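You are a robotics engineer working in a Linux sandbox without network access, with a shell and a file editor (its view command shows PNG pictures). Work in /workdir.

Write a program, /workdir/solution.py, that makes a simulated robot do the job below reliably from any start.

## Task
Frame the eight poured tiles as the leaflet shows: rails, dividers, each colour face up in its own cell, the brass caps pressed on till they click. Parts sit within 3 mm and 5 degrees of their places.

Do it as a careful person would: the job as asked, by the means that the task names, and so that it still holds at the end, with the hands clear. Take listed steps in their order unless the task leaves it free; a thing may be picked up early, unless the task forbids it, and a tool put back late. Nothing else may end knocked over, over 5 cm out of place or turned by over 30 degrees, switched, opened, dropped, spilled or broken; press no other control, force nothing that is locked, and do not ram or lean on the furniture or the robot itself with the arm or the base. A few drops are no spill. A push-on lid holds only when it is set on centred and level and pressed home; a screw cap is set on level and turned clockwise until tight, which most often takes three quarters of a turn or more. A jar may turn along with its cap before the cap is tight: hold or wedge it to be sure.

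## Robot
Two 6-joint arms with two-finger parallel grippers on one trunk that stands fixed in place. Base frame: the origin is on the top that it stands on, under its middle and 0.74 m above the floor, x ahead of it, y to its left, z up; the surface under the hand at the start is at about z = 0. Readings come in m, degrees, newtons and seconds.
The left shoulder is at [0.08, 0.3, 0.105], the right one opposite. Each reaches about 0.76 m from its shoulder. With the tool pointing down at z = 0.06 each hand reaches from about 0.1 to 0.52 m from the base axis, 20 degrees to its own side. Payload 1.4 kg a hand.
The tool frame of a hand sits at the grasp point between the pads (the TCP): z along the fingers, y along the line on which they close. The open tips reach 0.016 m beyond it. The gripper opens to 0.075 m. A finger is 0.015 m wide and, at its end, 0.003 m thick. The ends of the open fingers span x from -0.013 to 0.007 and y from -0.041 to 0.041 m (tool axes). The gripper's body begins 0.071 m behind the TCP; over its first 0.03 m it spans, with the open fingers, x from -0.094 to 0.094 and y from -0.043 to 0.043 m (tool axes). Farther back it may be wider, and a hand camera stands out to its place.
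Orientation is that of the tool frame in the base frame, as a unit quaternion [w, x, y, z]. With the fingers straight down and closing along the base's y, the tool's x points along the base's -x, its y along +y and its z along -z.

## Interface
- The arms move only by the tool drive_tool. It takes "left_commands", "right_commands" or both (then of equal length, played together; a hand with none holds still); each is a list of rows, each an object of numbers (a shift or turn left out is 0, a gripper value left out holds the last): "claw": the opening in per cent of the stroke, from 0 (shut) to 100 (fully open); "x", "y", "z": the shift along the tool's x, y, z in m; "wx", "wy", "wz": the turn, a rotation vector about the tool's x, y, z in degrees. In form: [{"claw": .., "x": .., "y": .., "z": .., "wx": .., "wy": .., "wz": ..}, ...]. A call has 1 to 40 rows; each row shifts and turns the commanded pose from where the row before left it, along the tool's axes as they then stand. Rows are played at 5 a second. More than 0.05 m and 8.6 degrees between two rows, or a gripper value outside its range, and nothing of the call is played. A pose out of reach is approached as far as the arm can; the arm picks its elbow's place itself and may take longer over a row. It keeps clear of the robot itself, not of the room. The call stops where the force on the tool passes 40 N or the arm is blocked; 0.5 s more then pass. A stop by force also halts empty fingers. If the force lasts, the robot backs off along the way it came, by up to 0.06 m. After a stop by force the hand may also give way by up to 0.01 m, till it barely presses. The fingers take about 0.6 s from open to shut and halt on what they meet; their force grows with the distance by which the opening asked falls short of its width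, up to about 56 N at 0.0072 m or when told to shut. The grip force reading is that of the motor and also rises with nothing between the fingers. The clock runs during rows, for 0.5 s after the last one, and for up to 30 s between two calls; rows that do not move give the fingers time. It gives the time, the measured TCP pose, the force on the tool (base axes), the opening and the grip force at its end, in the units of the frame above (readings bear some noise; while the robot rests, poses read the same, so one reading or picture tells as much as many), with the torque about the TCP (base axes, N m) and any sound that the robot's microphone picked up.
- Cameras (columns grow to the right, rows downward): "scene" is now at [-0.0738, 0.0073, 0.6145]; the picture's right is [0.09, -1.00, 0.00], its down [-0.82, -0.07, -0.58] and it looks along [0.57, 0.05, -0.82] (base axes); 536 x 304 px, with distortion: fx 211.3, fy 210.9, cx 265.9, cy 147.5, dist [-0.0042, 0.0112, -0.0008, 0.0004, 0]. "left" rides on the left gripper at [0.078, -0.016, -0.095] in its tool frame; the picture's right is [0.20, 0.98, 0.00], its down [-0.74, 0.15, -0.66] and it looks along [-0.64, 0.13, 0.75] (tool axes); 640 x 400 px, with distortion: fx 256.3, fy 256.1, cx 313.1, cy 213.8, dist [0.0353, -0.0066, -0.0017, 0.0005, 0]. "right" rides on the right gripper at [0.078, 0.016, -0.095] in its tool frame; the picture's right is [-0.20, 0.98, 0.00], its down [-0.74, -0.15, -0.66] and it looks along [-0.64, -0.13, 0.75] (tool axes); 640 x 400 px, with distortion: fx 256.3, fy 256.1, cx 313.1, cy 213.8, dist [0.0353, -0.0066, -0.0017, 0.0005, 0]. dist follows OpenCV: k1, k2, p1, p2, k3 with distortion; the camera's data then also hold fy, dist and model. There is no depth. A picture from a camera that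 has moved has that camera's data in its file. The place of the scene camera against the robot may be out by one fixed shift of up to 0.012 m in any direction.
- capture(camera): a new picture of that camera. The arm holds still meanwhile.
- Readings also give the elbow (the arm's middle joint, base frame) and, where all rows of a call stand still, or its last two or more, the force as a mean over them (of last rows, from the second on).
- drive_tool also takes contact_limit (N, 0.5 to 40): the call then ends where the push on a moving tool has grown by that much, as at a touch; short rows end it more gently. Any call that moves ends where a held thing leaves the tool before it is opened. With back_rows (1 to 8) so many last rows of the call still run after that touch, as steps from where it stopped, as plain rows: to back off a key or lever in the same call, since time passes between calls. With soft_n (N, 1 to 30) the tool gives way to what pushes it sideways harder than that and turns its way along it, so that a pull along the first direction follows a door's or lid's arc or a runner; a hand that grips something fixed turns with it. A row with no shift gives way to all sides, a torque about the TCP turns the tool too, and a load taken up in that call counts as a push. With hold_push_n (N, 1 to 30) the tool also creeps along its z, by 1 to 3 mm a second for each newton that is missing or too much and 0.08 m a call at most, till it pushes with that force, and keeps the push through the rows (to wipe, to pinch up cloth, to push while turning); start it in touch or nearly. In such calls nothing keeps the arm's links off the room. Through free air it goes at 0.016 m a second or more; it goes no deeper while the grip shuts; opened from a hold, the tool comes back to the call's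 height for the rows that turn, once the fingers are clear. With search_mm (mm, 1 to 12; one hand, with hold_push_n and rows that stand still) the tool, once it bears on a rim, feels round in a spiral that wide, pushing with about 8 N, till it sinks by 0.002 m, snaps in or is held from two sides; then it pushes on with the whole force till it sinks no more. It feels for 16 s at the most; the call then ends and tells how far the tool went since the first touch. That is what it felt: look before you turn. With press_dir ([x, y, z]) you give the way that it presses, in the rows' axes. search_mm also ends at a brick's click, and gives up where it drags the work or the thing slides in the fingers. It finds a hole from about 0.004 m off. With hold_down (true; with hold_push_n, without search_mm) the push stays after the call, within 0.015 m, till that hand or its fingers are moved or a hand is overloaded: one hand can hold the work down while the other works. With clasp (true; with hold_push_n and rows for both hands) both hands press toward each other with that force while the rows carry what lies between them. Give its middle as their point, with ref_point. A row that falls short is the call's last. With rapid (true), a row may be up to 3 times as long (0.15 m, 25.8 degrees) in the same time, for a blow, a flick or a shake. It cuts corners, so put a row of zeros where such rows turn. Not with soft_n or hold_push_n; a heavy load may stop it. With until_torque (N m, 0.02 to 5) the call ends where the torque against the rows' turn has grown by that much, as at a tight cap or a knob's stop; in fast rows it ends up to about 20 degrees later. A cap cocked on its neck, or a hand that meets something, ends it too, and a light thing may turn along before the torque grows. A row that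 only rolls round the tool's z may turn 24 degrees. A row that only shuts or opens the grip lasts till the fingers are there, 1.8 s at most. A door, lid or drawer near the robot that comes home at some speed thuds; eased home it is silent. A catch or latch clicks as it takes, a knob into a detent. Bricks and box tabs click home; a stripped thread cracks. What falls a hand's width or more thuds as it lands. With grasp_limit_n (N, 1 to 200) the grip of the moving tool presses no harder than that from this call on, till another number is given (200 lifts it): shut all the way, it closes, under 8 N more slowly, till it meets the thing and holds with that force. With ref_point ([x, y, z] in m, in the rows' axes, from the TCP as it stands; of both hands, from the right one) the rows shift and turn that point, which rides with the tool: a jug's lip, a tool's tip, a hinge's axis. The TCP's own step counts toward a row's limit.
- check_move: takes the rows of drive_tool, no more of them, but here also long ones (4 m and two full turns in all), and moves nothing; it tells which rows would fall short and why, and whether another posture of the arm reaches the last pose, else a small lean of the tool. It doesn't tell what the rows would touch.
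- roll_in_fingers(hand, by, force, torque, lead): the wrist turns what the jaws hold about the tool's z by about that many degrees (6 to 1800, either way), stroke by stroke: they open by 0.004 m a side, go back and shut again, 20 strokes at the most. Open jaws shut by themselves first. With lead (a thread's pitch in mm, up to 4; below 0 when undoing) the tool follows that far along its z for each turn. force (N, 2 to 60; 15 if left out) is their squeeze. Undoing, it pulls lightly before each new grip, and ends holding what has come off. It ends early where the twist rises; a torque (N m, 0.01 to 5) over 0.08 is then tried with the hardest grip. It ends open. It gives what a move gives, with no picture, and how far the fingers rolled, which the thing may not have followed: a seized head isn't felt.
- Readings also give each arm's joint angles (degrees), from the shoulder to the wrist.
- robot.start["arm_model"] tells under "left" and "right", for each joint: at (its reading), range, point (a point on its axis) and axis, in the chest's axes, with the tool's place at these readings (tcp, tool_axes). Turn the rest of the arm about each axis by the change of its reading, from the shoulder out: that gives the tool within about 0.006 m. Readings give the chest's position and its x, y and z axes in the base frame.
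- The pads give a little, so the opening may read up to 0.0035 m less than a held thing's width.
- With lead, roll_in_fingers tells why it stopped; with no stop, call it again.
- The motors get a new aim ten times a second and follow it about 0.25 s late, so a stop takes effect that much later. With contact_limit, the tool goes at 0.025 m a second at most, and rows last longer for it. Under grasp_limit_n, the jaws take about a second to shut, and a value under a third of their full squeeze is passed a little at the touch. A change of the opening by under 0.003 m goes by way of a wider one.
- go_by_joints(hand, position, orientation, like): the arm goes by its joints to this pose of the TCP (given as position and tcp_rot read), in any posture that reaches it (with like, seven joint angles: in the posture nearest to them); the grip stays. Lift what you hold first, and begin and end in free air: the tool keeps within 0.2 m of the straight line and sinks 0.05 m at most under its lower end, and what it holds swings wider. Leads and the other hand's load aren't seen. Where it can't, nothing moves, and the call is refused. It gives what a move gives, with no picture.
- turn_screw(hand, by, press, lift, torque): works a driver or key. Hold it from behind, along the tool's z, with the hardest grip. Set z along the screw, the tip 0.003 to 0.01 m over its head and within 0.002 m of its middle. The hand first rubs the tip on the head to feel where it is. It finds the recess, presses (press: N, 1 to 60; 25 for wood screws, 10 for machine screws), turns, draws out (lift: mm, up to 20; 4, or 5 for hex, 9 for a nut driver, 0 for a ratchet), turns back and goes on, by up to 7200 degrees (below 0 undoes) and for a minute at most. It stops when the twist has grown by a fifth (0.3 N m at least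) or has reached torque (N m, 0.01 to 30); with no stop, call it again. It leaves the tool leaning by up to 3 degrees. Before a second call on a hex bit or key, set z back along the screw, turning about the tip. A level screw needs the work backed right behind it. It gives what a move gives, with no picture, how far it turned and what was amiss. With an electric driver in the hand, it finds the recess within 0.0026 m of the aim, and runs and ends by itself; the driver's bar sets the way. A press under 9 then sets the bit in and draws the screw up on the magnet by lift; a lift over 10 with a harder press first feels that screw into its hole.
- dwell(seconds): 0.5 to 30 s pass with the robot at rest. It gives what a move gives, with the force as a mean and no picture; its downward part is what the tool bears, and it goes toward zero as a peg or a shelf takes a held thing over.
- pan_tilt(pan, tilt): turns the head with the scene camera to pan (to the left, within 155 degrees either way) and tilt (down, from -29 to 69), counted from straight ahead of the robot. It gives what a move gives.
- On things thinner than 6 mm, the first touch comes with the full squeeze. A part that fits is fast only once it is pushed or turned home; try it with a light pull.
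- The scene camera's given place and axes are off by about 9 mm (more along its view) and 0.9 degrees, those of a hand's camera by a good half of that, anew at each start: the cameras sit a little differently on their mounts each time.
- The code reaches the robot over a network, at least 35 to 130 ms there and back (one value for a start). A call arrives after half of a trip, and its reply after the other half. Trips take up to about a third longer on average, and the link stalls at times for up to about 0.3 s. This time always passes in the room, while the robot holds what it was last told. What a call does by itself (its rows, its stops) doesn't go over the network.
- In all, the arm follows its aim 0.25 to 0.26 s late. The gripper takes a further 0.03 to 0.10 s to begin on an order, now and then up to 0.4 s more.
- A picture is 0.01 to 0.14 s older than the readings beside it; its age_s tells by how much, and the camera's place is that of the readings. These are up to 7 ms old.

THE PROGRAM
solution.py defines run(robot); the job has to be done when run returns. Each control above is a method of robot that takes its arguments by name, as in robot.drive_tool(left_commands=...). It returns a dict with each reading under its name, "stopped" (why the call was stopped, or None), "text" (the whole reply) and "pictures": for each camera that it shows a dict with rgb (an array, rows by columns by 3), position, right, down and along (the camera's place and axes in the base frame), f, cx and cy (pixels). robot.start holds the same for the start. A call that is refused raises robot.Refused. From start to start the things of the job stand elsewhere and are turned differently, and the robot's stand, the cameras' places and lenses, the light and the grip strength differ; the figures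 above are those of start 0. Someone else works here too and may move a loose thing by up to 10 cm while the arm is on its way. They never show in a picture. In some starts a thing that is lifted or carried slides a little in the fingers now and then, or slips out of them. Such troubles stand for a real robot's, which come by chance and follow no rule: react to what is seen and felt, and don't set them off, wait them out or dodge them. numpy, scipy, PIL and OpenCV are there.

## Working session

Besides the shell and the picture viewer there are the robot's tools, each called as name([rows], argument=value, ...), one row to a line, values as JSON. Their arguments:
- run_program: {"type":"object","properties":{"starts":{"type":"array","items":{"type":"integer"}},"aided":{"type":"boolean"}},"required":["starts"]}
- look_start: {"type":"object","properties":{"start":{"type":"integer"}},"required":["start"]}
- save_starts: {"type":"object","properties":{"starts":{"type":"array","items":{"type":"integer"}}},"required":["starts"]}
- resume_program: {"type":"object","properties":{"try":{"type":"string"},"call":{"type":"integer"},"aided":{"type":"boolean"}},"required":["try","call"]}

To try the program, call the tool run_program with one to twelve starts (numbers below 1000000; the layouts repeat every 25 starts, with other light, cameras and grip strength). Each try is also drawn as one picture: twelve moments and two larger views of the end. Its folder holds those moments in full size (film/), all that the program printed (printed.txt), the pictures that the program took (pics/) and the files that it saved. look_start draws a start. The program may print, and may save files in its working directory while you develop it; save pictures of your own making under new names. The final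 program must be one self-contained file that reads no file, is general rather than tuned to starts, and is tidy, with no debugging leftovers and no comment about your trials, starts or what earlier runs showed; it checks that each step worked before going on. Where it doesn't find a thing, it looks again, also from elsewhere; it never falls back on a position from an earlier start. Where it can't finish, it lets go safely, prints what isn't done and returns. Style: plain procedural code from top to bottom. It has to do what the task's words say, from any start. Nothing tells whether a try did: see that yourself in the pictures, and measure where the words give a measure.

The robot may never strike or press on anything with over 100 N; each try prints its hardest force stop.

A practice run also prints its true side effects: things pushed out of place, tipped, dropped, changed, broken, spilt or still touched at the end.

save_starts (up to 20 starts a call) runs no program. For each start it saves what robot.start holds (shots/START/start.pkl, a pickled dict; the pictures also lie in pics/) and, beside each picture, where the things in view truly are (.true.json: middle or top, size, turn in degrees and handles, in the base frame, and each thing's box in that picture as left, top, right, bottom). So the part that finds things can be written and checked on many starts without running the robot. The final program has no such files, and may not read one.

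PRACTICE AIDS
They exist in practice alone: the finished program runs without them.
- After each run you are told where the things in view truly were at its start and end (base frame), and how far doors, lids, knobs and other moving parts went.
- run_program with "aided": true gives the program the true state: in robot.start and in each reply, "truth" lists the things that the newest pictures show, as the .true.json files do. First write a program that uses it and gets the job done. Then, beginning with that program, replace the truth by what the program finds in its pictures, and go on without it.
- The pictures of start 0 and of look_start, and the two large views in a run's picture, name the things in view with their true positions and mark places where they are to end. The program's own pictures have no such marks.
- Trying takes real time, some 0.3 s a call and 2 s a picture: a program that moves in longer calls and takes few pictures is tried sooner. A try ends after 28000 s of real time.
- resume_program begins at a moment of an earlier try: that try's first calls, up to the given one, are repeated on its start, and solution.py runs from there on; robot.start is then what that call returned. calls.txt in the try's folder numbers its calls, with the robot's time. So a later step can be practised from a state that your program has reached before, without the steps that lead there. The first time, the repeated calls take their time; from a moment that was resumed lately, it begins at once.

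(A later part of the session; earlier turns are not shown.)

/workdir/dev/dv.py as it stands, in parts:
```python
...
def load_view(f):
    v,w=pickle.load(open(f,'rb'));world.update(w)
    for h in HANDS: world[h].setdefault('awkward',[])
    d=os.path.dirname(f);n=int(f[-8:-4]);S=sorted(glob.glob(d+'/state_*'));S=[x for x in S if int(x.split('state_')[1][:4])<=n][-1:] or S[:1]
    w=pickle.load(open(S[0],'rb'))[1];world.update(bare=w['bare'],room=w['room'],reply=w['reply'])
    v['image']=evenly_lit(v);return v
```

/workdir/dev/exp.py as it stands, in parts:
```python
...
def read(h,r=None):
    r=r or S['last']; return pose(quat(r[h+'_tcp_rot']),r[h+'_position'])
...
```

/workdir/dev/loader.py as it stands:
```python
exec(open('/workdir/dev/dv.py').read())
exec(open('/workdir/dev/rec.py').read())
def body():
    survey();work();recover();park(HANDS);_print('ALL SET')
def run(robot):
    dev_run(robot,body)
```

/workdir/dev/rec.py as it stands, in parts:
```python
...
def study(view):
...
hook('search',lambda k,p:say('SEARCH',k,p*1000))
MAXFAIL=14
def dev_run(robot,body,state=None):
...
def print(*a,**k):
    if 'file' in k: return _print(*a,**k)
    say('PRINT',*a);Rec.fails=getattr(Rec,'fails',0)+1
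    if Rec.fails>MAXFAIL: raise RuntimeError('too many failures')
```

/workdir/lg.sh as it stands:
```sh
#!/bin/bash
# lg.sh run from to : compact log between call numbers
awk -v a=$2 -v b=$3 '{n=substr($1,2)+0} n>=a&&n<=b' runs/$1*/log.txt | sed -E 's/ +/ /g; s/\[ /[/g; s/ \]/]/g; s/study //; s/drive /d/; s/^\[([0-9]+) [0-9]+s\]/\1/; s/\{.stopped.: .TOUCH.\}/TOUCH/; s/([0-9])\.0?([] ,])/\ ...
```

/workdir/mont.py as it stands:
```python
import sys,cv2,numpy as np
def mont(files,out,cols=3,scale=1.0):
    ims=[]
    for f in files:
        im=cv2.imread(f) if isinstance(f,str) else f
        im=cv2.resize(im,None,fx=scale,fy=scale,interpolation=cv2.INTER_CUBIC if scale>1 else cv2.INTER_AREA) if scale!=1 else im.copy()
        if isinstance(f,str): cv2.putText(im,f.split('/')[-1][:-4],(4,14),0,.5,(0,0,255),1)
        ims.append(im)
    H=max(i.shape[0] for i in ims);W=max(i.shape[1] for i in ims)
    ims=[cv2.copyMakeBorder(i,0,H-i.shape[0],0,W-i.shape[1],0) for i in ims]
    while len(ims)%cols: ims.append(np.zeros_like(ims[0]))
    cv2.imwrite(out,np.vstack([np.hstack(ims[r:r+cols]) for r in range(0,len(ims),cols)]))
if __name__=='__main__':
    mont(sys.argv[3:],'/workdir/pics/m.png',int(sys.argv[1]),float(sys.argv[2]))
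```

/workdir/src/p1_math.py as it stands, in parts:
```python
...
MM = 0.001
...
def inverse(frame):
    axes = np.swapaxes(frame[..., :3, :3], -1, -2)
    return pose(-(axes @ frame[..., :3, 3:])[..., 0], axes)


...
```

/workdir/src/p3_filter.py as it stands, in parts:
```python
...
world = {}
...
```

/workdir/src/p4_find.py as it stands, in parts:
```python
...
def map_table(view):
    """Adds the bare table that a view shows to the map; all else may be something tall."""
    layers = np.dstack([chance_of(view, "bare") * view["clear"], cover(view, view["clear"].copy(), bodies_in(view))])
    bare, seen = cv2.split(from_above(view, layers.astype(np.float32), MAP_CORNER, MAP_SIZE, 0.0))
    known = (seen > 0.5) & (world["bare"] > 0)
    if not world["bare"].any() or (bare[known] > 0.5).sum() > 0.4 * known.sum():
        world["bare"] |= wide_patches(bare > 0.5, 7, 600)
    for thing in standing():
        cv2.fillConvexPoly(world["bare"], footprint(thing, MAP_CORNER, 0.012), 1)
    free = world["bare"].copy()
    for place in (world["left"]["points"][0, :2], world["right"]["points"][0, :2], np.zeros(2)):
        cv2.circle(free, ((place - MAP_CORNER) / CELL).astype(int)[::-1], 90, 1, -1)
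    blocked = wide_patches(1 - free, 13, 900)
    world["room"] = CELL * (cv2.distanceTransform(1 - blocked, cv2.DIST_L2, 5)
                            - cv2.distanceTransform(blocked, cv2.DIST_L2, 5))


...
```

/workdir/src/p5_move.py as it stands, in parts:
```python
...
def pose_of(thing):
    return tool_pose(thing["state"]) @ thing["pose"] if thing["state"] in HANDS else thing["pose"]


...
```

View /workdir/pics/m.png

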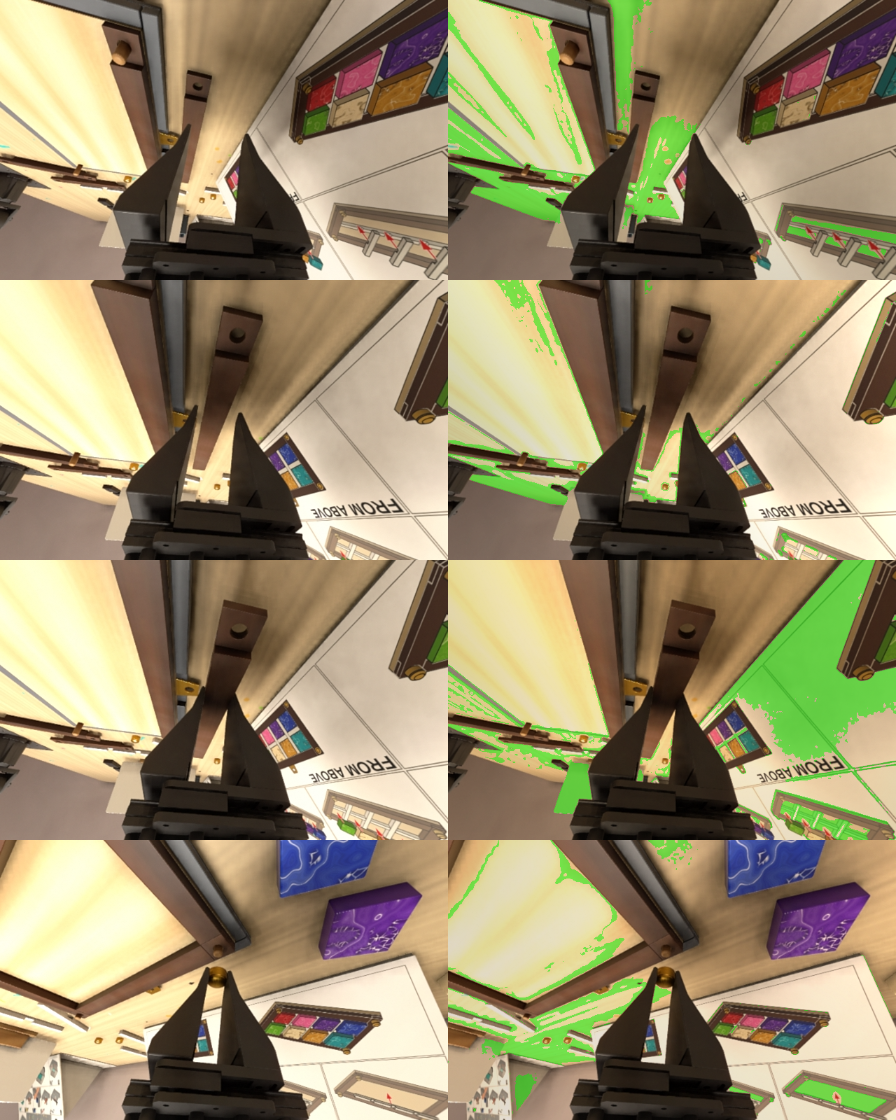

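```bash
cd /workdir; sed -i 's/> 0.4 \* known.sum()/> 0.55 * known.sum()/' src/p4_find.py; cp dev/loader.py solution.py; sed -i 's/^MAXFAIL=14/MAXFAIL=8/' dev/rec.py; df -h /workdir | tail -1; du -sh runs
```

```text
/dev/vda        252G  4.6G   77G   6% /
3.0G	runs
```

run_program(starts=[100,102,103,104,105,106], aided=true)

```text
start 100: the program ran to its end; ended at 1557 s after 918 calls; force stops 0; side effects: frame rib is still touched; picture: runs/019_start100/film.png
truly, at the start (base frame, m): long frame rail middle [0.497, 0.035, 0.006], turned -89.0 degrees; short frame rail middle [0.295, -0.173, 0.006], turned -3.0 degrees; long frame rail middle [0.17, 0.032, 0.006], turned 75.0 degrees; short frame rail middle [0.285, -0.236, 0.006], turned 9.0 degrees; long divider middle [0.343, -0.285, 0.005], turned 0.0 degrees; short divider middle [0.411, -0.212, 0.005], turned -99.0 degrees; short divider middle [0.577, -0.308, 0.005], turned 64.0 degrees; short divider middle [0.442, -0.348, 0.005], turned -9.0 degrees; teal poured tile middle [0.199, 0.361, 0.01], turned 114.0 degrees; gold poured tile middle [0.272, 0.451, 0.01], turned 80.0 degrees; cream poured tile middle [0.499, 0.243, 0.01], turned 92.0 degrees; green poured tile middle [0.251, 0.245, 0.01], turned -167.0 degrees; blue poured tile middle [0.581, 0.399, 0.01], turned -179.0 degrees; purple poured tile middle [0.464, 0.356, 0.01], turned 129.0 degrees; pink poured tile middle [0.175, 0.246, 0.01], turned -6.0 degrees; red poured tile middle [0.358, 0.282, 0.01], turned -170.0 degrees
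truly, at the end (base frame, m): long frame rail middle [0.294, 0.024, 0.019], turned -90.0 degrees; short frame rail middle [0.364, 0.158, 0.019], turned 0.0 degrees; long frame rail middle [0.433, 0.025, 0.019], turned 90.0 degrees; short frame rail middle [0.363, -0.109, 0.019], turned 0.0 degrees; long divider middle [0.365, 0.027, 0.018], turned 78.0 degrees; short divider middle [0.365, 0.027, 0.018], turned 172.0 degrees; short divider middle [0.577, -0.308, 0.005], turned 64.0 degrees; short divider middle [0.378, 0.089, 0.036], turned -1.0 degrees; gold poured tile middle [0.272, 0.451, 0.01], turned 80.0 degrees; cream poured tile middle [0.499, 0.243, 0.01], turned 92.0 degrees; green poured tile middle [0.251, 0.245, 0.01], turned -167.0 degrees; blue poured tile middle [0.581, 0.399, 0.01], turned -179.0 degrees; purple poured tile middle [0.464, 0.356, 0.01], turned 129.0 degrees; pink poured tile middle [0.175, 0.246, 0.01], turned -6.0 degrees; red poured tile middle [0.358, 0.282, 0.01], turned -170.0 degrees; corner cap middle [0.295, 0.158, 0.032], turned -34.0 degrees
work
    print(f"Trying again: {trouble}")
    ~~~~~^^^^^^^^^^^^^^^^^^^^^^^^^^^^
  File "<string>", line 79, in print
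RuntimeError: too many failures

start 102: the program ran to its end; ended at 967 s after 692 calls; force stops 0; side effects: none; picture: runs/019_start102/film.png
truly, at the start (base frame, m): long frame rail middle [0.504, -0.146, 0.006], turned -90.0 degrees; short frame rail middle [0.336, -0.377, 0.006], turned 5.0 degrees; long frame rail middle [0.24, -0.165, 0.006], turned -96.0 degrees; short frame rail middle [0.151, -0.421, 0.006], turned -17.0 degrees; long divider middle [0.343, -0.485, 0.005], turned 0.0 degrees; short divider middle [0.51, -0.433, 0.005], turned -108.0 degrees; short divider middle [0.492, -0.556, 0.005], turned -179.0 degrees; short divider middle [0.64, -0.51, 0.005], turned -165.0 degrees; teal poured tile middle [0.462, 0.128, 0.01], turned 97.0 degrees; gold poured tile middle [0.241, 0.083, 0.01], turned 39.0 degrees; cream poured tile middle [0.588, 0.217, 0.01], turned -20.0 degrees; green poured tile middle [0.12, -0.022, 0.01], turned 143.0 degrees; blue poured tile middle [0.145, -0.18, 0.01], turned -44.0 degrees; purple poured tile middle [0.369, 0.191, 0.01], turned -157.0 degrees; pink poured tile middle [0.141, 0.194, 0.01], turned -23.0 degrees; red poured tile middle [0.383, 0.052, 0.01], turned 64.0 degrees
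truly, at the end (base frame, m): long frame rail middle [0.293, -0.174, 0.019], turned -90.0 degrees; short frame rail middle [0.363, -0.041, 0.019], turned 0.0 degrees; long frame rail middle [0.432, -0.174, 0.019], turned -90.0 degrees; short frame rail middle [0.363, -0.308, 0.019], turned 0.0 degrees; long divider middle [0.364, -0.173, 0.018], turned 90.0 degrees; short divider middle [0.363, -0.174, 0.018], turned 180.0 degrees; short divider middle [0.364, -0.237, 0.018], turned 180.0 degrees; short divider middle [0.363, -0.11, 0.018], turned 180.0 degrees; teal poured tile middle [0.396, -0.078, 0.023], turned 90.0 degrees; gold poured tile middle [0.395, -0.141, 0.023], turned 0.0 degrees; cream poured tile middle [0.395, -0.206, 0.023], turned -90.0 degrees; green poured tile middle [0.395, -0.27, 0.023], turned 90.0 degrees; blue poured tile middle [0.332, -0.078, 0.023], turned -90.0 degrees; purple poured tile middle [0.33, -0.142, 0.023], turned -180.0 degrees; pink poured tile middle [0.332, -0.206, 0.023], turned -90.0 degrees; red poured tile middle [0.332, -0.269, 0.023], turned -90.0 degrees
ALL SET

start 103: the program ran to its end; ended at 779 s after 332 calls; force stops 0; side effects: none; picture: runs/019_start103/film.png
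truly, at the start (base frame, m): long frame rail middle [0.504, 0.055, 0.006], turned -89.0 degrees; short frame rail middle [0.212, -0.173, 0.006], turned -15.0 degrees; long frame rail middle [0.225, 0.026, 0.006], turned -83.0 degrees; short frame rail middle [0.26, -0.242, 0.006], turned 1.0 degrees; long divider middle [0.343, -0.285, 0.005], turned 0.0 degrees; short divider middle [0.661, -0.278, 0.005], turned -175.0 degrees; short divider middle [0.442, -0.204, 0.005], turned -33.0 degrees; short divider middle [0.592, -0.175, 0.005], turned 179.0 degrees; teal poured tile middle [0.469, 0.386, 0.01], turned 56.0 degrees; gold poured tile middle [0.145, 0.247, 0.01], turned -175.0 degrees; cream poured tile middle [0.61, 0.364, 0.01], turned 157.0 degrees; green poured tile middle [0.229, 0.217, 0.01], turned -74.0 degrees; blue poured tile middle [0.405, 0.249, 0.01], turned -108.0 degrees; purple poured tile middle [0.484, 0.263, 0.01], turned -109.0 degrees; pink poured tile middle [0.326, 0.347, 0.01], turned -93.0 degrees; red poured tile middle [0.343, 0.475, 0.01], turned -42.0 degrees
truly, at the end (base frame, m): long frame rail middle [0.294, 0.025, 0.019], turned -90.0 degrees; short frame rail middle [0.363, 0.159, 0.019], turned 0.0 degrees; long frame rail middle [0.432, 0.026, 0.019], turned -90.0 degrees; short frame rail middle [0.363, -0.108, 0.019], turned 0.0 degrees; long divider middle [0.343, -0.285, 0.005], turned 0.0 degrees; short divider middle [0.661, -0.278, 0.005], turned -175.0 degrees; short divider middle [0.442, -0.204, 0.005], turned -33.0 degrees; short divider middle [0.592, -0.175, 0.005], turned 179.0 degrees; teal poured tile middle [0.469, 0.386, 0.01], turned 56.0 degrees; gold poured tile middle [0.145, 0.247,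 0.01], turned -175.0 degrees; green poured tile middle [0.229, 0.217, 0.01], turned -74.0 degrees; red poured tile middle [0.343, 0.475, 0.01], turned -42.0 degrees; corner cap middle [0.432, -0.107, 0.032], turned -47.0 degrees; corner cap middle [0.432, 0.159, 0.032], turned 169.0 degrees; corner cap middle [0.294, 0.159, 0.032], turned 14.0 degrees; tile frame leaflet middle [0.647, 0.094, 0.133], turned -91.0 degrees
work
    print(f"Trying again: {trouble}")
    ~~~~~^^^^^^^^^^^^^^^^^^^^^^^^^^^^
  File "<string>", line 79, in print
RuntimeError: too many failures

start 104: the program ran to its end; ended at 1102 s after 728 calls; force stops 0; side effects: none; picture: runs/019_start104/film.png
truly, at the start (base frame, m): long frame rail middle [0.498, -0.103, 0.006], turned -91.0 degrees; short frame rail middle [0.26, -0.292, 0.006], turned 8.0 degrees; long frame rail middle [0.152, -0.037, 0.006], turned -97.0 degrees; short frame rail middle [0.214, -0.147, 0.006], turned -92.0 degrees; long divider middle [0.33, -0.375, 0.005], turned 2.0 degrees; short divider middle [0.441, -0.305, 0.005], turned 171.0 degrees; short divider middle [0.46, -0.43, 0.005], turned -169.0 degrees; short divider middle [0.605, -0.359, 0.005], turned 72.0 degrees; teal poured tile middle [0.501, 0.17, 0.01], turned 84.0 degrees; gold poured tile middle [0.292, 0.333, 0.01], turned 121.0 degrees; cream poured tile middle [0.429, 0.259, 0.01], turned -61.0 degrees; green poured tile middle [0.424, 0.136, 0.01], turned 17.0 degrees; blue poured tile middle [0.333, 0.23, 0.01], turned -67.0 degrees; purple poured tile middle [0.246, 0.125, 0.01], turned -102.0 degrees; pink poured tile middle [0.125, 0.178, 0.01], turned -151.0 degrees; red poured tile middle [0.46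, 0.35, 0.01], turned -130.0 degrees
truly, at the end (base frame, m): long frame rail middle [0.293, -0.075, 0.019], turned -90.0 degrees; short frame rail middle [0.363, -0.209, 0.019], turned 0.0 degrees; long frame rail middle [0.432, -0.075, 0.019], turned -90.0 degrees; short frame rail middle [0.362, 0.058, 0.019], turned 180.0 degrees; long divider middle [0.363, -0.076, 0.018], turned 91.0 degrees; short divider middle [0.362, -0.076, 0.018], turned -177.0 degrees; short divider middle [0.362, -0.012, 0.018], turned -179.0 degrees; short divider middle [0.364, -0.14, 0.018], turned 2.0 degrees; teal poured tile middle [0.395, 0.02, 0.023], turned 180.0 degrees; gold poured tile middle [0.394, -0.043, 0.023], turned -179.0 degrees; cream poured tile middle [0.395, -0.106, 0.023], turned 3.0 degrees; green poured tile middle [0.395, -0.173, 0.023], turned 91.0 degrees; blue poured tile middle [0.33, 0.02, 0.023], turned 0.0 degrees; purple poured tile middle [0.33, -0.045, 0.023], turned 0.0 degrees; pink poured tile middle [0.332, -0.11, 0.023], turned 92.0 degrees; red poured tile middle [0.329, -0.173, 0.023], turned 90.0 degrees
ALL SET

start 105: the program ran to its end; ended at 1041 s after 532 calls; force stops 0; side effects: none; picture: runs/019_start105/film.png
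truly, at the start (base frame, m): long frame rail middle [0.507, -0.095, 0.006], turned -90.0 degrees; short frame rail middle [0.283, -0.272, 0.006], turned -13.0 degrees; long frame rail middle [0.165, -0.082, 0.006], turned -113.0 degrees; short frame rail middle [0.298, -0.329, 0.006], turned 0.0 degrees; long divider middle [0.174, -0.43, 0.005], turned 14.0 degrees; short divider middle [0.375, -0.432, 0.005], turned 174.0 degrees; short divider middle [0.439, -0.316, 0.005], turned -56.0 degrees; short divider middle [0.621, -0.382, 0.005], turned 84.0 degrees; teal poured tile middle [0.372, 0.211, 0.01], turned 27.0 degrees; gold poured tile middle [0.334, 0.126, 0.01], turned 109.0 degrees; cream poured tile middle [0.639, 0.264, 0.01], turned -170.0 degrees; green poured tile middle [0.374, 0.336, 0.01], turned 104.0 degrees; blue poured tile middle [0.278, 0.318, 0.01], turned 94.0 degrees; purple poured tile middle [0.463, 0.119, 0.01], turned -87.0 degrees; pink poured tile middle [0.195, 0.143, 0.01], turned -93.0 degrees; red poured tile middle [0.221, 0.226, 0.01], turned 133.0 degrees
truly, at the end (base frame, m): long frame rail middle [0.432, -0.076, 0.019], turned -90.0 degrees; short frame rail middle [0.363, 0.058, 0.019], turned 0.0 degrees; long frame rail middle [0.293, -0.076, 0.019], turned -90.0 degrees; short frame rail middle [0.363, -0.209, 0.019], turned 0.0 degrees; long divider middle [0.361, -0.075, 0.018], turned 90.0 degrees; short divider middle [0.362, -0.011, 0.018], turned 180.0 degrees; short divider middle [0.361, -0.075, 0.018], turned 0.0 degrees; short divider middle [0.361, -0.139, 0.018], turned -180.0 degrees; teal poured tile middle [0.395, 0.02, 0.023], turned 0.0 degrees; gold poured tile middle [0.393, -0.044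, 0.023], turned 180.0 degrees; cream poured tile middle [0.639, 0.264, 0.01], turned -170.0 degrees; green poured tile middle [0.374, 0.336, 0.01], turned 104.0 degrees; blue poured tile middle [0.278, 0.318, 0.01], turned 94.0 degrees; purple poured tile middle [0.463, 0.119, 0.01], turned -87.0 degrees; pink poured tile middle [0.195, 0.143, 0.01], turned -93.0 degrees; red poured tile middle [0.221, 0.226, 0.01], turned 133.0 degrees
work
    print(f"Trying again: {trouble}")
    ~~~~~^^^^^^^^^^^^^^^^^^^^^^^^^^^^
  File "<string>", line 79, in print
RuntimeError: too many failures

start 106: the program ran to its end; ended at 992 s after 648 calls; force stops 0; side effects: none; picture: runs/019_start106/film.png
truly, at the start (base frame, m): long frame rail middle [0.505, 0.047, 0.006], turned -90.0 degrees; short frame rail middle [0.284, -0.172, 0.006], turned -176.0 degrees; long frame rail middle [0.174, 0.034, 0.006], turned 109.0 degrees; short frame rail middle [0.292, -0.242, 0.006], turned 2.0 degrees; long divider middle [0.343, -0.285, 0.005], turned 0.0 degrees; short divider middle [0.253, -0.351, 0.005], turned 160.0 degrees; short divider middle [0.45, -0.205, 0.005], turned -77.0 degrees; short divider middle [0.615, -0.259, 0.005], turned -36.0 degrees; teal poured tile middle [0.214, 0.417, 0.01], turned 14.0 degrees; gold poured tile middle [0.435, 0.322, 0.01], turned 84.0 degrees; cream poured tile middle [0.515, 0.452, 0.01], turned 4.0 degrees; green poured tile middle [0.174, 0.245, 0.01], turned -152.0 degrees; blue poured tile middle [0.229, 0.333, 0.01], turned -80.0 degrees; purple poured tile middle [0.439, 0.237, 0.01], turned -73.0 degrees; pink poured tile middle [0.433, 0.434, 0.01], turned 68.0 degrees; red poured tile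 middle [0.349, 0.263, 0.01], turned -178.0 degrees
truly, at the end (base frame, m): long frame rail middle [0.294, 0.025, 0.019], turned -90.0 degrees; short frame rail middle [0.364, 0.158, 0.019], turned -180.0 degrees; long frame rail middle [0.433, 0.026, 0.019], turned 90.0 degrees; short frame rail middle [0.364, -0.107, 0.019], turned 0.0 degrees; long divider middle [0.364, 0.026, 0.018], turned 90.0 degrees; short divider middle [0.363, -0.038, 0.018], turned 179.0 degrees; short divider middle [0.364, 0.025, 0.018], turned -1.0 degrees; short divider middle [0.364, 0.089, 0.018], turned 0.0 degrees; teal poured tile middle [0.395, 0.121, 0.023], turned -90.0 degrees; gold poured tile middle [0.396, 0.057, 0.023], turned 89.0 degrees; cream poured tile middle [0.396, -0.008, 0.023], turned -1.0 degrees; green poured tile middle [0.395, -0.071, 0.023], turned 90.0 degrees; blue poured tile middle [0.332, 0.121, 0.023], turned 0.0 degrees; purple poured tile middle [0.331, 0.056, 0.023], turned 0.0 degrees; pink poured tile middle [0.331, -0.006, 0.023], turned 90.0 degrees; red poured tile middle [0.331, -0.071, 0.023], turned -90.0 degrees
ALL SET
```

```bash
cd /workdir; for s in 100 102 103 104 105 106; do echo == $s; ./lg.sh 019_start$s 0 9999 110 | grep -E "PRINT|real|REFIT|SITS False|UNMATCHED" | head -24; done
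```

```text
== 100
31 PRINT Trying again: the long rail is not where it was
82 REFIT long rail 0.79 0.79 [0 0 0 0 0 0]
342 REFIT short divider 0.73 0.73 [0 0 0 0 0 0]
396 REFIT short divider 0.35 0.89 [1.6 -2.1 -1.4 0.2 -5.2 1.4]
396 SITS False 65 0.89 0.85 0.78 [1.6 -2.1 2.6 0.2 -5.2 1.4] true z 22 t4
396 PRINT Trying again: the short divider does not sit right
460 PRINT Trying again: the short divider does not go in
542 REFIT short divider 0.43 0.91 [2.6 -2.3 0.6 -1.8 -9 2.4]
542 SITS False 67 0.91 0.87 0.8 [2.5 -2.5 4.6 -1.8 -9 2.6] true z 24 t6
542 PRINT Trying again: the short divider does not sit right
553 REFIT short divider 0.4 0.69 [-3.7 0.5 -0.3 0.2 3.7 -0.3]
594 REFIT short divider 0.31 0.86 [4.9 -1.5 2.4 1.4 -5.9 -0.9]
594 SITS False 77 0.86 0.81 0.81 [4.9 -1.5 6.4 1.4 -5.9 -0.9] true z 24 t6
594 PRINT Trying again: the short divider does not sit right
665 PRINT Trying again: the short divider does not go in
685 REFIT short divider 0.63 0.91 [0.8 -0.6 -1.9 0.6 0.1 -0.3]
748 PRINT Trying again: the short divider does not go in
767 REFIT short divider 0.54 0.93 [-1.2 -0.7 -1.9 -0.8 -3.1 0.7]
826 PRINT Trying again: the short divider does not go in
918 PRINT Trying again: the short divider does not go in
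918 real 2597.97696018219
== 102
119 PRINT Trying again: the fingers did not get down around the short rail
127 PRINT Trying again: the fingers did not get down around the short rail
136 PRINT Trying again: the fingers did not get down around the short rail
145 PRINT Trying again: the fingers did not get down around the short rail
154 PRINT Trying again: the fingers did not get down around the short rail
419 REFIT short divider 0.64 0.64 [0 0 0 0 0 0]
572 REFIT purple 0.72 0.72 [0 0 0 0 0 0]
624 REFIT red 0.69 0.69 [0 0 0 0 0 0]
624 SITS False 62 0.69 0.39 0.59 [0 1.1 4.1 -0 -0 0.1] true z 23 t0
624 PRINT Trying again: the red does not sit right
635 REFIT red 0.51 0.75 [-1 1 2.5 -1.8 1 -1.3]
647 REFIT red 0.65 0.65 [0 0 0 0 0 0]
647 SITS False 63 0.65 0.49 0.63 [0.1 1.2 4.1 -0 0 -0.9] true z 23 t0
647 PRINT Trying again: the red does not sit right
658 REFIT red 0.49 0.79 [-2.1 0.3 4.4 -1.4 0.5 -0.8]
669 REFIT red 0.69 0.69 [0 0 0 0 0 0]
669 SITS False 61 0.69 0.46 0.62 [0.4 0.3 4 -0 0 -0.3] true z 23 t0
669 PRINT Trying again: the red does not sit right
692 real 1471.0353200435638
== 103
82 PRINT Trying again: the short rail is not where it was
169 PRINT Trying again: the fingers did not get down around the cap
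254 PRINT Trying again: there is no way to take the cap
265 PRINT Trying again: there is no way to take the cap
276 PRINT Trying again: there is no way to take the cap
290 PRINT Trying again: there is no way to take the cap
302 PRINT Trying again: there is no way to take the cap
318 PRINT Trying again: there is no way to take the cap
332 PRINT Trying again: there is no way to take the cap
332 real 1003.210559129715
== 104
66 REFIT long rail 0.65 0.98 [3.3 -1.2 5 1.2 4 0.7]
546 PRINT Trying again: the fingers did not get down around the pink
556 PRINT Trying again: the fingers did not get down around the pink
565 PRINT Trying again: the fingers did not get down around the pink
573 PRINT Trying again: the fingers did not get down around the pink
583 PRINT Trying again: the fingers did not get down around the pink
678 PRINT Trying again: the red does not go in
728 real 1679.9894578456879
== 105
63 PRINT Trying again: the long rail slipped out
64 PRINT Trying again: the left arm stopped: stopped in row 2 (left hand): the held thing left the tool; the c
454 PRINT Trying again: there is no way to take the cream
467 PRINT Trying again: there is no way to take the cream
480 PRINT Trying again: there is no way to take the cream
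483 r UNMATCHED 0.49 cam 0 
494 PRINT Trying again: there is no way to take the cream
497 r UNMATCHED 0.52 cam 0 
507 PRINT Trying again: there is no way to take the cream
522 PRINT Trying again: there is no way to take the cream
526 l UNMATCHED 0.53 cam 0 
532 PRINT Trying again: there is no way to take the cream
532 real 1362.5708994865417
== 106
311 REFIT short divider 0.64 0.64 [0 0 0 0 0 0]
353 PRINT Trying again: the fingers did not get down around the short divider
356 PRINT Trying again: no clear way for the right arm
360 PRINT Trying again: the right arm did not get to its place
389 REFIT short divider 0.66 0.66 [0 0 0 0 0 0]
414 PRINT Trying again: the teal slipped out
415 PRINT Trying again: the left arm stopped: stopped in row 2 (left hand): the held thing left the tool; the 
454 REFIT gold 0.65 0.76 [5 -0.4 1.4 0.3 -25 -0.6]
464 PRINT Trying again: the left arm can't reach that far
525 PRINT Trying again: the fingers did not get down around the green
648 real 1492.938794851303
```

View /workdir/runs/019_start102/film.png

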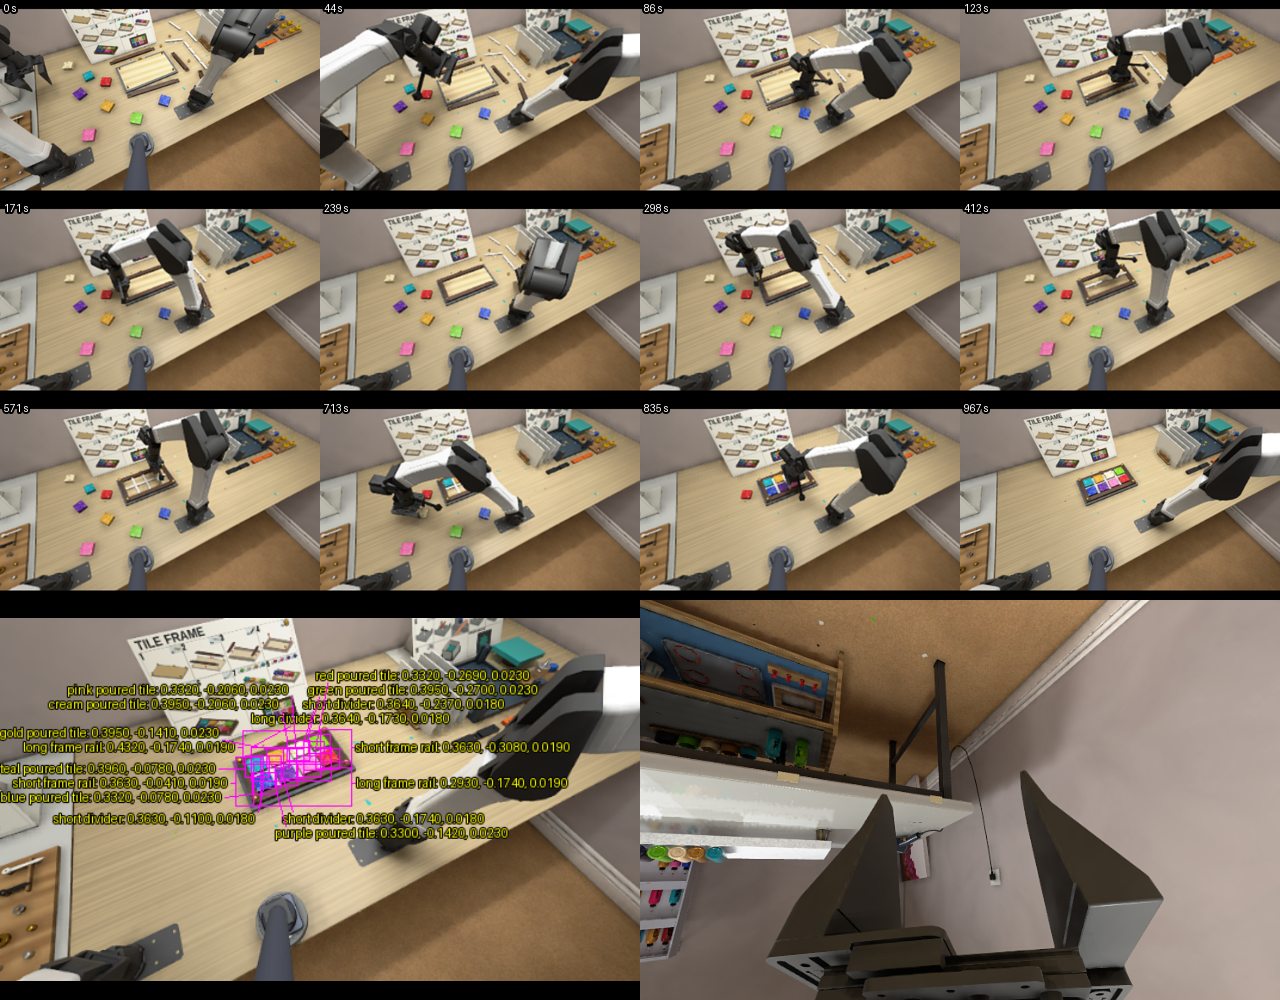

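```bash
cd /workdir; ./lg.sh 019_start100 285 465 150
```

```text
285 r 0.95 cam 0.3 
288 r 0.93 cam 0.4 
290 dr 3 9.5 12 F [1.4, 0.5, 0.5] op 0.0232 
291 pinch [17.6 0.4 11.2] op [0.0751, 0.0111]
293 r 0.95 cam 0.1 held 104:0.93:0.88 slid [-0.1 0.1 -0.4] 
295 r 0.98 cam 0.5 held 99:0.87:0.92 slid [0 0 -0.1] off [-0.1 1.5 25.6 0.3 -0.3 0.6] true z 45 t0 
297 r 0.97 cam 1.1 held 99:0.76:0.96 slid [-0.1 0.1 -0.2] off [-2.3 -0.4 13.4 -0.1 0.1 -0] true z 32 t1 
298 dr 7 17.2 6 F [0.7, 1.3, 0.3] op 0.0111 TOUCH
299 dr 6 13.6 6 F [-1.5, -0.8, -0.2] op 0.0111 TOUCH
300 dr 3 8 6 F [3.8, 2.2, 4.3] op 0.0111 TOUCH
301 dr 3 5.9 6 F [-2.7, -2.6, -1] op 0.0111 TOUCH
302 r 0.98 cam 0.8 held 97:0.74:0.92 slid [-0.7 -1.6 4.7] off [-1 -0.3 6.4 0.4 5.1 0.1] true z 26 t6 
302 WIGGLE 3.0
303 dr 33 2.1 20 F [1.2, 2.3, 0.3] op 0.0111 
304 dr 3 4.9 6 F [-1.8, -2.4, -0.2] op 0.0111 TOUCH
305 dr 2 3.1 6 F [-1.3, -2.1, -0.6] op 0.0111 TOUCH
306 r 0.99 cam 0.2 held 57:1.00:0.92 slid [0.1 -0.2 0.3] off [2 0.3 -0.2 -0.7 -0.5 -0.4] true z 19 t1 
311 r 0.97 cam 0.2 
311 SITS True 76 0.97 0.94 0.9 [0.6 -0.2 0 0 0 -0.5] true z 18 t0
311 === BRING short divider [0 64]
311 plan short divider [446 -346] rR c8.2 p28 r-18 [250 -134 5]
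314 r 0.89 cam 0.3 
317 r 0.85 cam 1 
319 dr 2 7.2 12 F [0.2, 0.2, 0.6] op 0.0233 
320 pinch [18.4 1.7 10.4] op [0.0751, 0.0106]
322 r 0.94 cam 0.3 held 93:0.82:0.95 slid [0.1 0.3 -0.4] 
324 r 0.88 cam 1 held 93:0.87:0.95 slid [-0.1 0.2 -0.1] 
325 dr 8 32.7 8 F [-1.1, -0.7, 0.8] op 0.0106 TOUCH
326 dr 2 5.6 8 F [1.7, 1.9, 0.5] op 0.0106 TOUCH
328 plan short divider [247 -138] l c0.6 p15 
332 l 0.98 cam 0.4 
335 l 0.97 cam 1.6 
337 dl 3 9.5 12 F [-0.8, 2.9, -0.6] op 0.0226 
338 pinch [15.9 -0.1 13] op [0.0105, 0.0228]
340 l 0.98 cam 0.4 held 113:0.95:0.92 slid [0.1 0.2 0.1] 
342 l 0.98 cam 0.4 held 108:0.73:0.96 slid [0.2 -0.1 0.2] off [-2.8 1.2 25.5 -0.1 0.4 -0.3] true z 43 t0 
342 REFIT short divider 0.73 0.73 [0 0 0 0 0 0]
344 l 0.96 cam 0.5 held 108:0.73:0.92 slid [-0 0.1 -0.1] off [-0.6 -0.4 16.9 -0.3 0 -0.4] true z 35 t0 
345 dl 8 19 6 F [2, -1, 1] op 0.0105 TOUCH
346 dl 3 7.9 6 F [-2, 1.6, 0.1] op 0.0105 TOUCH
347 l 0.97 cam 0.2 held 109:0.83:0.58 slid [-0 -0 -0.1] off [0.3 -1.3 4.9 -0.2 0.1 -0.2] true z 23 t0 
347 WIGGLE 3.0
348 dl 21 3.6 20 F [0.9, -0.4, 7.4] op 0.0105 
349 dl 3 5.5 6 F [-2.6, 1.4, 1] op 0.0105 TOUCH
350 dl 3 7.8 6 F [-2.2, 1.9, 0.1] op 0.0105 TOUCH
351 l 0.96 cam 0.2 held 103:0.86:0.67 slid [0.2 -0.1 0.4] off [-0.2 -1 5.3 0 -0 0.4] true z 23 t1 
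354 l 0.97 cam 0.9 held 109:0.83:0.92 slid [-0.2 0.2 -0.2] off [-0.1 -0.2 14.9 0.2 -0.3 -0.1] true z 33 t1 
355 dl 7 17.9 6 F [-0.7, 1.6, 1.4] op 0.0105 TOUCH
356 dl 3 7.8 6 F [-1.5, 0.7, 0.7] op 0.0105 TOUCH
357 l 0.97 cam 0.3 held 100:0.90:0.88 slid [0.1 0 0] off [-0.1 0.9 4.9 0 0.1 -0.1] true z 23 t0 
357 WIGGLE 3.4
358 dl 24 3.7 20 F [0.1, -1.1, 6.4] op 0.0105 
359 dl 3 5.7 6 F [-3.3, 1.7, -0.3] op 0.0105 TOUCH
360 dl 3 7.6 6 F [-1.8, 0.8, 0] op 0.0105 TOUCH
361 l 0.97 cam 0.2 held 107:0.84:0.58 slid [-0.2 0.1 -0.2] off [0.5 1 4.8 0.3 0.1 -0.2] true z 23 t0 
364 l 0.97 cam 0.7 held 108:0.83:0.92 slid [-0.1 0.1 -0.3] off [1.1 0.6 13.7 0.3 -0.3 -0.2] true z 32 t0 
365 dl 7 17.4 6 F [-0.7, 1.1, -0.1] op 0.0105 TOUCH
366 dl 6 14 6 F [-3.3, 2.1, -0.6] op 0.0105 TOUCH
367 l 0.96 cam 0.4 held 108:0.80:0.83 slid [0.1 0.4 -0.9] off [1.8 -0 10.5 0.2 -1.2 -0.2] true z 29 t1 
367 WIGGLE 3.8
368 dl 29 3.7 20 F [-1.3, -0.4, 6.4] op 0.0105 
369 dl 5 11 6 F [-3.6, 2.3, 0] op 0.0105 TOUCH
370 dl 5 13 6 F [-0.3, 0, 0.4] op 0.0105 TOUCH
371 l 0.98 cam 0.1 held 106:0.85:0.86 slid [-0.1 0.5 -1.2] off [2.7 -0.9 9.9 -0.2 -1.7 0.3] true z 29 t2 
374 l 0.97 cam 0.4 held 108:0.89:0.91 slid [-0 0.2 -0.1] off [0.5 -0.7 15.8 -0.6 -0 -0] true z 35 t1 
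375 dl 7 18.2 6 F [-1.9, 1.4, 0.3] op 0.0105 TOUCH
376 dl 3 7.6 6 F [0.2, 0.7, 2.9] op 0.0105 TOUCH
377 l 0.98 cam 0.6 held 99:0.91:0.86 slid [0.1 0 0] off [-0.6 0.5 4.1 -0.2 0.2 -0] true z 23 t1 
377 WIGGLE 4.2
378 dl 30 3.5 20 F [1.3, -2, 7.4] op 0.0105 
379 dl 3 4.9 6 F [-3, 2.3, 0.4] op 0.0105 TOUCH
380 dl 3 6.9 6 F [-0.3, 1.4, 0.1] op 0.0105 TOUCH
381 l 0.97 cam 0.2 held 100:0.95:0.93 slid [-0 0 -0] off [-0.5 0.4 4.1 0.6 0.5 -0.1] true z 23 t1 
384 l 0.96 cam 0.9 held 109:0.81:0.82 slid [-0.1 0 -0.1] off [0.7 0 14.6 0.4 0.1 -0] true z 34 t1 
385 dl 7 17.6 6 F [-0.6, 1, 1.1] op 0.0105 TOUCH
386 dl 3 6.5 6 F [-2.9, 0.2, 0.1] op 0.0105 TOUCH
387 l 0.97 cam 0.4 held 106:0.82:0.73 slid [0 0 0.1] off [0.5 0.3 4.1 -0 -0.3 0.1] true z 23 t0 
387 WIGGLE 4.6
388 dl 32 3.4 20 F [-2.7, 2, 5.6] op 0.0105 
389 dl 2 4.5 6 F [-2.3, 1.9, 1.1] op 0.0105 TOUCH
390 dl 3 6.3 6 F [-1, 0.2, 2] op 0.0105 TOUCH
391 l 0.98 cam 0.1 held 106:0.85:0.73 slid [-0.1 0.2 -0.1] off [0.2 0.6 3.9 -0.1 0.1 0.1] true z 23 t1 
396 l 0.89 cam 0.3 ['short divider:63:0.35']
396 l 0.96 cam 0.1 
396 REFIT short divider 0.35 0.89 [1.6 -2.1 -1.4 0.2 -5.2 1.4]
396 SITS False 65 0.89 0.85 0.78 [1.6 -2.1 2.6 0.2 -5.2 1.4] true z 22 t4
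396 PRINT Trying again: the short divider does not sit right
396 === BRING short divider [0 64]
396 plan short divider [377 91] l c0.3 p15 
399 l 0.97 cam 1.1 
402 l 0.97 cam 0.2 
404 dl 3 9.1 12 F [-0.1, 0.1, 1.1] op 0.0181 
405 pinch [16.9 0.3 10.2] op [0.0109, 0.0228]
407 l 0.97 cam 0.6 held 110:0.71:0.88 slid [0.1 -0.3 0.1] 
409 l 0.97 cam 0.3 held 109:0.75:0.92 slid [0 -0.1 0] off [1.8 -0.9 26.2 -0.2 0 -0] true z 46 t1 
411 l 0.97 cam 0.2 held 111:0.78:0.92 slid [-0 -0.1 0] off [-0.6 1.2 14.9 0.1 0.3 -0] true z 34 t1 
412 dl 7 18 6 F [-0.8, -0.2, 0.4] op 0.0109 TOUCH
413 dl 3 6.2 6 F [-1.1, 0.4, 1.2] op 0.0109 TOUCH
414 l 0.98 cam 0.2 held 110:0.80:0.96 slid [-0.2 -0 -0.2] off [0.4 0.7 3.5 -0.1 -0.1 -0.1] true z 23 t1 
414 WIGGLE 3.0
415 dl 21 3.2 20 F [0, -0.7, 8.4] op 0.0109 
416 dl 2 3.9 6 F [-0.4, -0.7, 3.5] op 0.0109 TOUCH
417 dl 3 6 6 F [0.1, 0.5, 1.1] op 0.0109 TOUCH
418 l 0.97 cam 0.3 held 110:0.76:0.65 slid [0.1 -0.2 0.2] off [0.5 0.4 3.7 -0.1 -0.1 0] true z 23 t1 
421 l 0.96 cam 0.4 held 110:0.75:0.81 slid [0 -0.1 0] off [0.1 -0 14.5 -0.1 0.5 0.2] true z 34 t1 
422 dl 7 17.7 6 F [-1.1, 0.6, 0.8] op 0.0109 TOUCH
423 dl 3 6.3 6 F [-1.3, 1.4, 1.1] op 0.0109 TOUCH
424 l 0.98 cam 0.5 held 110:0.75:0.73 slid [-0.1 -0 -0.1] off [-0 0.2 4.4 -0.1 0.2 -0.1] true z 24 t1 
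424 WIGGLE 3.4
425 dl 24 3.3 20 F [-0.3, -0.3, 7.1] op 0.0109 
426 dl 3 4.7 6 F [-1.8, 1.4, 0.8] op 0.0109 TOUCH
427 dl 3 6.7 6 F [0.4, -0.9, 1.8] op 0.0109 TOUCH
428 l 0.98 cam 0.1 held 111:0.83:0.88 slid [-0.1 0.1 -0.1] off [-0 0.5 3.7 0.3 -0.3 -0.2] true z 23 t0 
431 l 0.96 cam 0.5 held 111:0.77:0.92 slid [0.1 -0.1 0] off [-0.3 -0 13.9 0.1 -0.2 -0.2] true z 33 t1 
432 dl 7 17.4 6 F [-1, 0.2, -0.3] op 0.0109 TOUCH
433 dl 4 10.5 6 F [-1.2, 1.4, -0.1] op 0.0109 TOUCH
434 dl 3 6.2 6 F [-0.9, 1.7, 0.8] op 0.0109 TOUCH
435 l 0.97 cam 0.4 held 109:0.81:0.88 slid [0.1 -0.1 0.1] off [0.1 0.6 4 0.2 0.2 -0.1] true z 23 t1 
435 WIGGLE 3.8
436 dl 27 3.1 20 F [1.3, -2, 6.1] op 0.0109 
437 dl 2 4.6 6 F [-4.1, 3, 0.5] op 0.0109 TOUCH
438 dl 3 6.6 6 F [-1.8, 1.5, -0.9] op 0.0109 TOUCH
439 l 0.97 cam 0.1 held 109:0.82:0.85 slid [0 -0 0.1] off [0 -0.1 4.2 -0.1 0 0.2] true z 23 t1 
442 l 0.97 cam 0.4 held 110:0.80:0.92 slid [0 -0 0] off [0.1 -0.7 14.7 -0.2 0.2 0.2] true z 34 t1 
443 dl 7 17.8 6 F [-1.5, 0.8, 0.6] op 0.0109 TOUCH
444 dl 3 6.7 6 F [-2, 1.5, 0.4] op 0.0109 TOUCH
445 l 0.98 cam 0.6 held 111:0.77:0.65 slid [0 -0 0] off [-0.8 0.4 4.3 -0.2 0.2 0.1] true z 23 t1 
445 WIGGLE 4.2
446 dl 30 3.4 20 F [-2.8, 2.6, 6.5] op 0.0109 
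447 dl 3 4.6 6 F [-2.3, 0.7, 0.3] op 0.0109 TOUCH
448 dl 3 7.1 6 F [-1.2, 1.8, 0.7] op 0.0109 TOUCH
449 l 0.97 cam 0.3 held 111:0.77:0.62 slid [-0.1 0 -0.1] off [-0.1 0.3 4 -0.2 -0.1 -0.4] true z 23 t1 
452 l 0.97 cam 0.5 held 111:0.77:0.96 slid [0 -0 0.1] off [-0 0.8 14.2 0.1 0 0] true z 33 t1 
453 dl 7 17.6 6 F [-1.1, 1.9, -0.3] op 0.0109 TOUCH
454 dl 6 13.8 6 F [-0.3, -0.2, -0.1] op 0.0109 TOUCH
455 l 0.97 cam 0.4 held 109:0.72:0.96 slid [-0 0 -0] off [0.3 0.5 11.2 0.1 -0.2 0.2] true z 30 t1 
455 WIGGLE 4.6
456 dl 32 3.3 20 F [-2.7, 2.1, 4.2] op 0.0109 
457 dl 5 11.5 6 F [-0.6, 0.3, 1.7] op 0.0109 TOUCH
458 dl 5 13.4 6 F [-3.2, 1.6, -0.7] op 0.0109 TOUCH
459 l 0.97 cam 0.2 held 110:0.71:0.92 slid [0.1 0.4 -1] off [2.2 0.5 10.7 -0.1 -1.6 -0.3] true z 30 t1 
460 PRINT Trying again: the short divider does not go in
463 l 0.86 cam 1.1 held 115:0.84:0.77 slid [0 -0 -0] 
464 dl 7 30.7 8 F [0.3, 0.2, 1.6] op 0.0109 
```

```bash
cd /workdir; export OPENBLAS_NUM_THREADS=1; cat > t4.py <<'EOF'
exec(open('dev/dv.py').read())
run,a,b=sys.argv[1],int(sys.argv[2]),int(sys.argv[3])
for f in sorted(glob.glob(f'runs/{run}/view_*.pkl')):
    n=int(f[-8:-4])
    if not a<=n<=b: continue
    view=load_view(f);study(view)
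    L=world['things'][10];B=world['board']['pose'];R=world['things'][2:4]
    if np.linalg.norm(pose_of(L)[:3,3]-B[:3,3])>.03 or L['samples']<20: continue
    def xs(t,ys=(64,0,-64)):
        P=inverse(B)@pose_of(t);return np.array([P[0,3]+(y*MM-P[1,3])*P[0,0]/P[1,0] for y in ys])*1000
    r=sorted([xs(t) for t in R],key=lambda v:v[0])
    T=[t for t in view['truth'] if t['name']=='long divider']
    print(n,view['camera'][0],L['state'][0],'x',np.round(xs(L)-(r[0]+r[1])/2,1),'gap',np.round(r[1]-r[0]-22,1),L['samples'],round(L['agreement'],2),[(t['centre'][:2],t['yaw']) for t in T])
EOF
python3 t4.py 019_start100 255 400
```

```text
268 r r x [ 0.  -0.1 -0.2] gap [117.2 117.2 117.2] 120 0.91 [([0.363, 0.024], 90.0)]
271 r r x [-0.6 -0.7 -0.7] gap [117.3 117.3 117.4] 111 0.91 [([0.362, 0.024], 90.0)]
275 r r x [ 0.5  0.1 -0.2] gap [117.6 117.7 117.8] 79 0.99 [([0.363, 0.027], 90.0)]
277 r r x [-0.2 -0.4 -0.7] gap [117.8 118.  118.2] 89 0.98 [([0.363, 0.025], 90.0)]
282 r s x [ 0.3 -0.2 -0.6] gap [117.7 117.8 118. ] 216 0.98 [([0.363, 0.025], 90.0)]
285 r s x [ 0.2 -0.2 -0.7] gap [117.7 117.8 118. ] 21 1.0 [([0.363, 0.025], 90.0)]
293 r s x [ 0.2 -0.2 -0.7] gap [117.7 117.8 117.9] 32 1.0 [([0.363, 0.025], 90.0)]
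295 r s x [ 0.4 -0.1 -0.6] gap [117.4 117.6 117.8] 287 0.97 [([0.363, 0.025], 90.0)]
297 r s x [ 0.4 -0.2 -0.7] gap [117.2 117.4 117.6] 301 0.98 [([0.363, 0.025], 90.0)]
302 r s x [ 0.4 -0.2 -0.8] gap [116.9 117.1 117.2] 314 0.98 [([0.363, 0.025], 90.0)]
306 r s x [ 1.1  0.2 -0.7] gap [117.  117.1 117.2] 330 0.99 [([0.364, 0.025], 89.0)]
311 r s x [ 1.2  0.3 -0.6] gap [117.1 117.2 117.3] 203 1.0 [([0.364, 0.025], 89.0)]
324 r s x [ 1.2  0.3 -0.6] gap [117.2 117.2 117.3] 92 1.0 [([0.364, 0.025], 89.0)]
332 l s x [ 1.2  0.3 -0.6] gap [117.2 117.2 117.3] 122 0.97 [([0.364, 0.025], 89.0)]
335 l s x [ 1.2  0.3 -0.6] gap [117.1 117.2 117.3] 122 0.98 [([0.364, 0.025], 89.0)]
340 l s x [ 1.3  0.4 -0.6] gap [117.1 117.2 117.3] 124 0.98 [([0.364, 0.025], 89.0)]
342 l s x [ 1.4  0.5 -0.5] gap [117.1 117.2 117.2] 240 0.99 [([0.364, 0.025], 89.0)]
344 l s x [ 1.5  0.6 -0.4] gap [117.1 117.2 117.2] 253 0.98 [([0.364, 0.025], 89.0)]
347 l s x [ 1.7  0.6 -0.4] gap [117.1 117.1 117.1] 246 1.0 [([0.364, 0.025], 89.0)]
351 l s x [ 1.8  0.7 -0.4] gap [117.1 117.1 117.1] 241 1.0 [([0.364, 0.025], 89.0)]
354 l s x [ 1.8  0.7 -0.3] gap [117.2 117.2 117.2] 252 0.98 [([0.364, 0.025], 89.0)]
357 l s x [ 1.5  0.6 -0.4] gap [117.1 117.1 117.1] 238 0.98 [([0.363, 0.025], 89.0)]
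361 l s x [ 1.6  0.6 -0.5] gap [117.1 117.1 117.1] 239 0.99 [([0.364, 0.025], 89.0)]
364 l s x [ 1.6  0.5 -0.5] gap [117.1 117.1 117.1] 245 0.99 [([0.364, 0.025], 89.0)]
367 l s x [ 1.6  0.6 -0.5] gap [117.1 117.1 117.1] 245 0.99 [([0.364, 0.025], 89.0)]
371 l s x [ 1.6  0.6 -0.5] gap [117.1 117.1 117.1] 249 1.0 [([0.364, 0.025], 89.0)]
374 l s x [ 1.6  0.5 -0.5] gap [117.1 117.1 117.1] 248 0.99 [([0.364, 0.025], 89.0)]
377 l s x [ 1.6  0.5 -0.5] gap [117.1 117.1 117.1] 238 1.0 [([0.364, 0.025], 89.0)]
381 l s x [ 1.8  0.6 -0.5] gap [117.1 117.1 117.1] 240 1.0 [([0.364, 0.025], 89.0)]
384 l s x [ 1.8  0.7 -0.5] gap [117.2 117.2 117.2] 249 0.98 [([0.364, 0.025], 89.0)]
387 l s x [ 1.9  0.7 -0.6] gap [117.2 117.2 117.2] 237 0.99 [([0.364, 0.025], 89.0)]
391 l s x [ 1.9  0.7 -0.6] gap [117.1 117.1 117.1] 238 1.0 [([0.364, 0.025], 89.0)]
396 l s x [ 2.   0.7 -0.5] gap [117.1 117.1 117.2] 108 0.97 [([0.364, 0.025], 89.0)]
399 l s x [ 2.   0.8 -0.5] gap [117.1 117.1 117.1] 239 1.0 [([0.364, 0.025], 89.0)]
```

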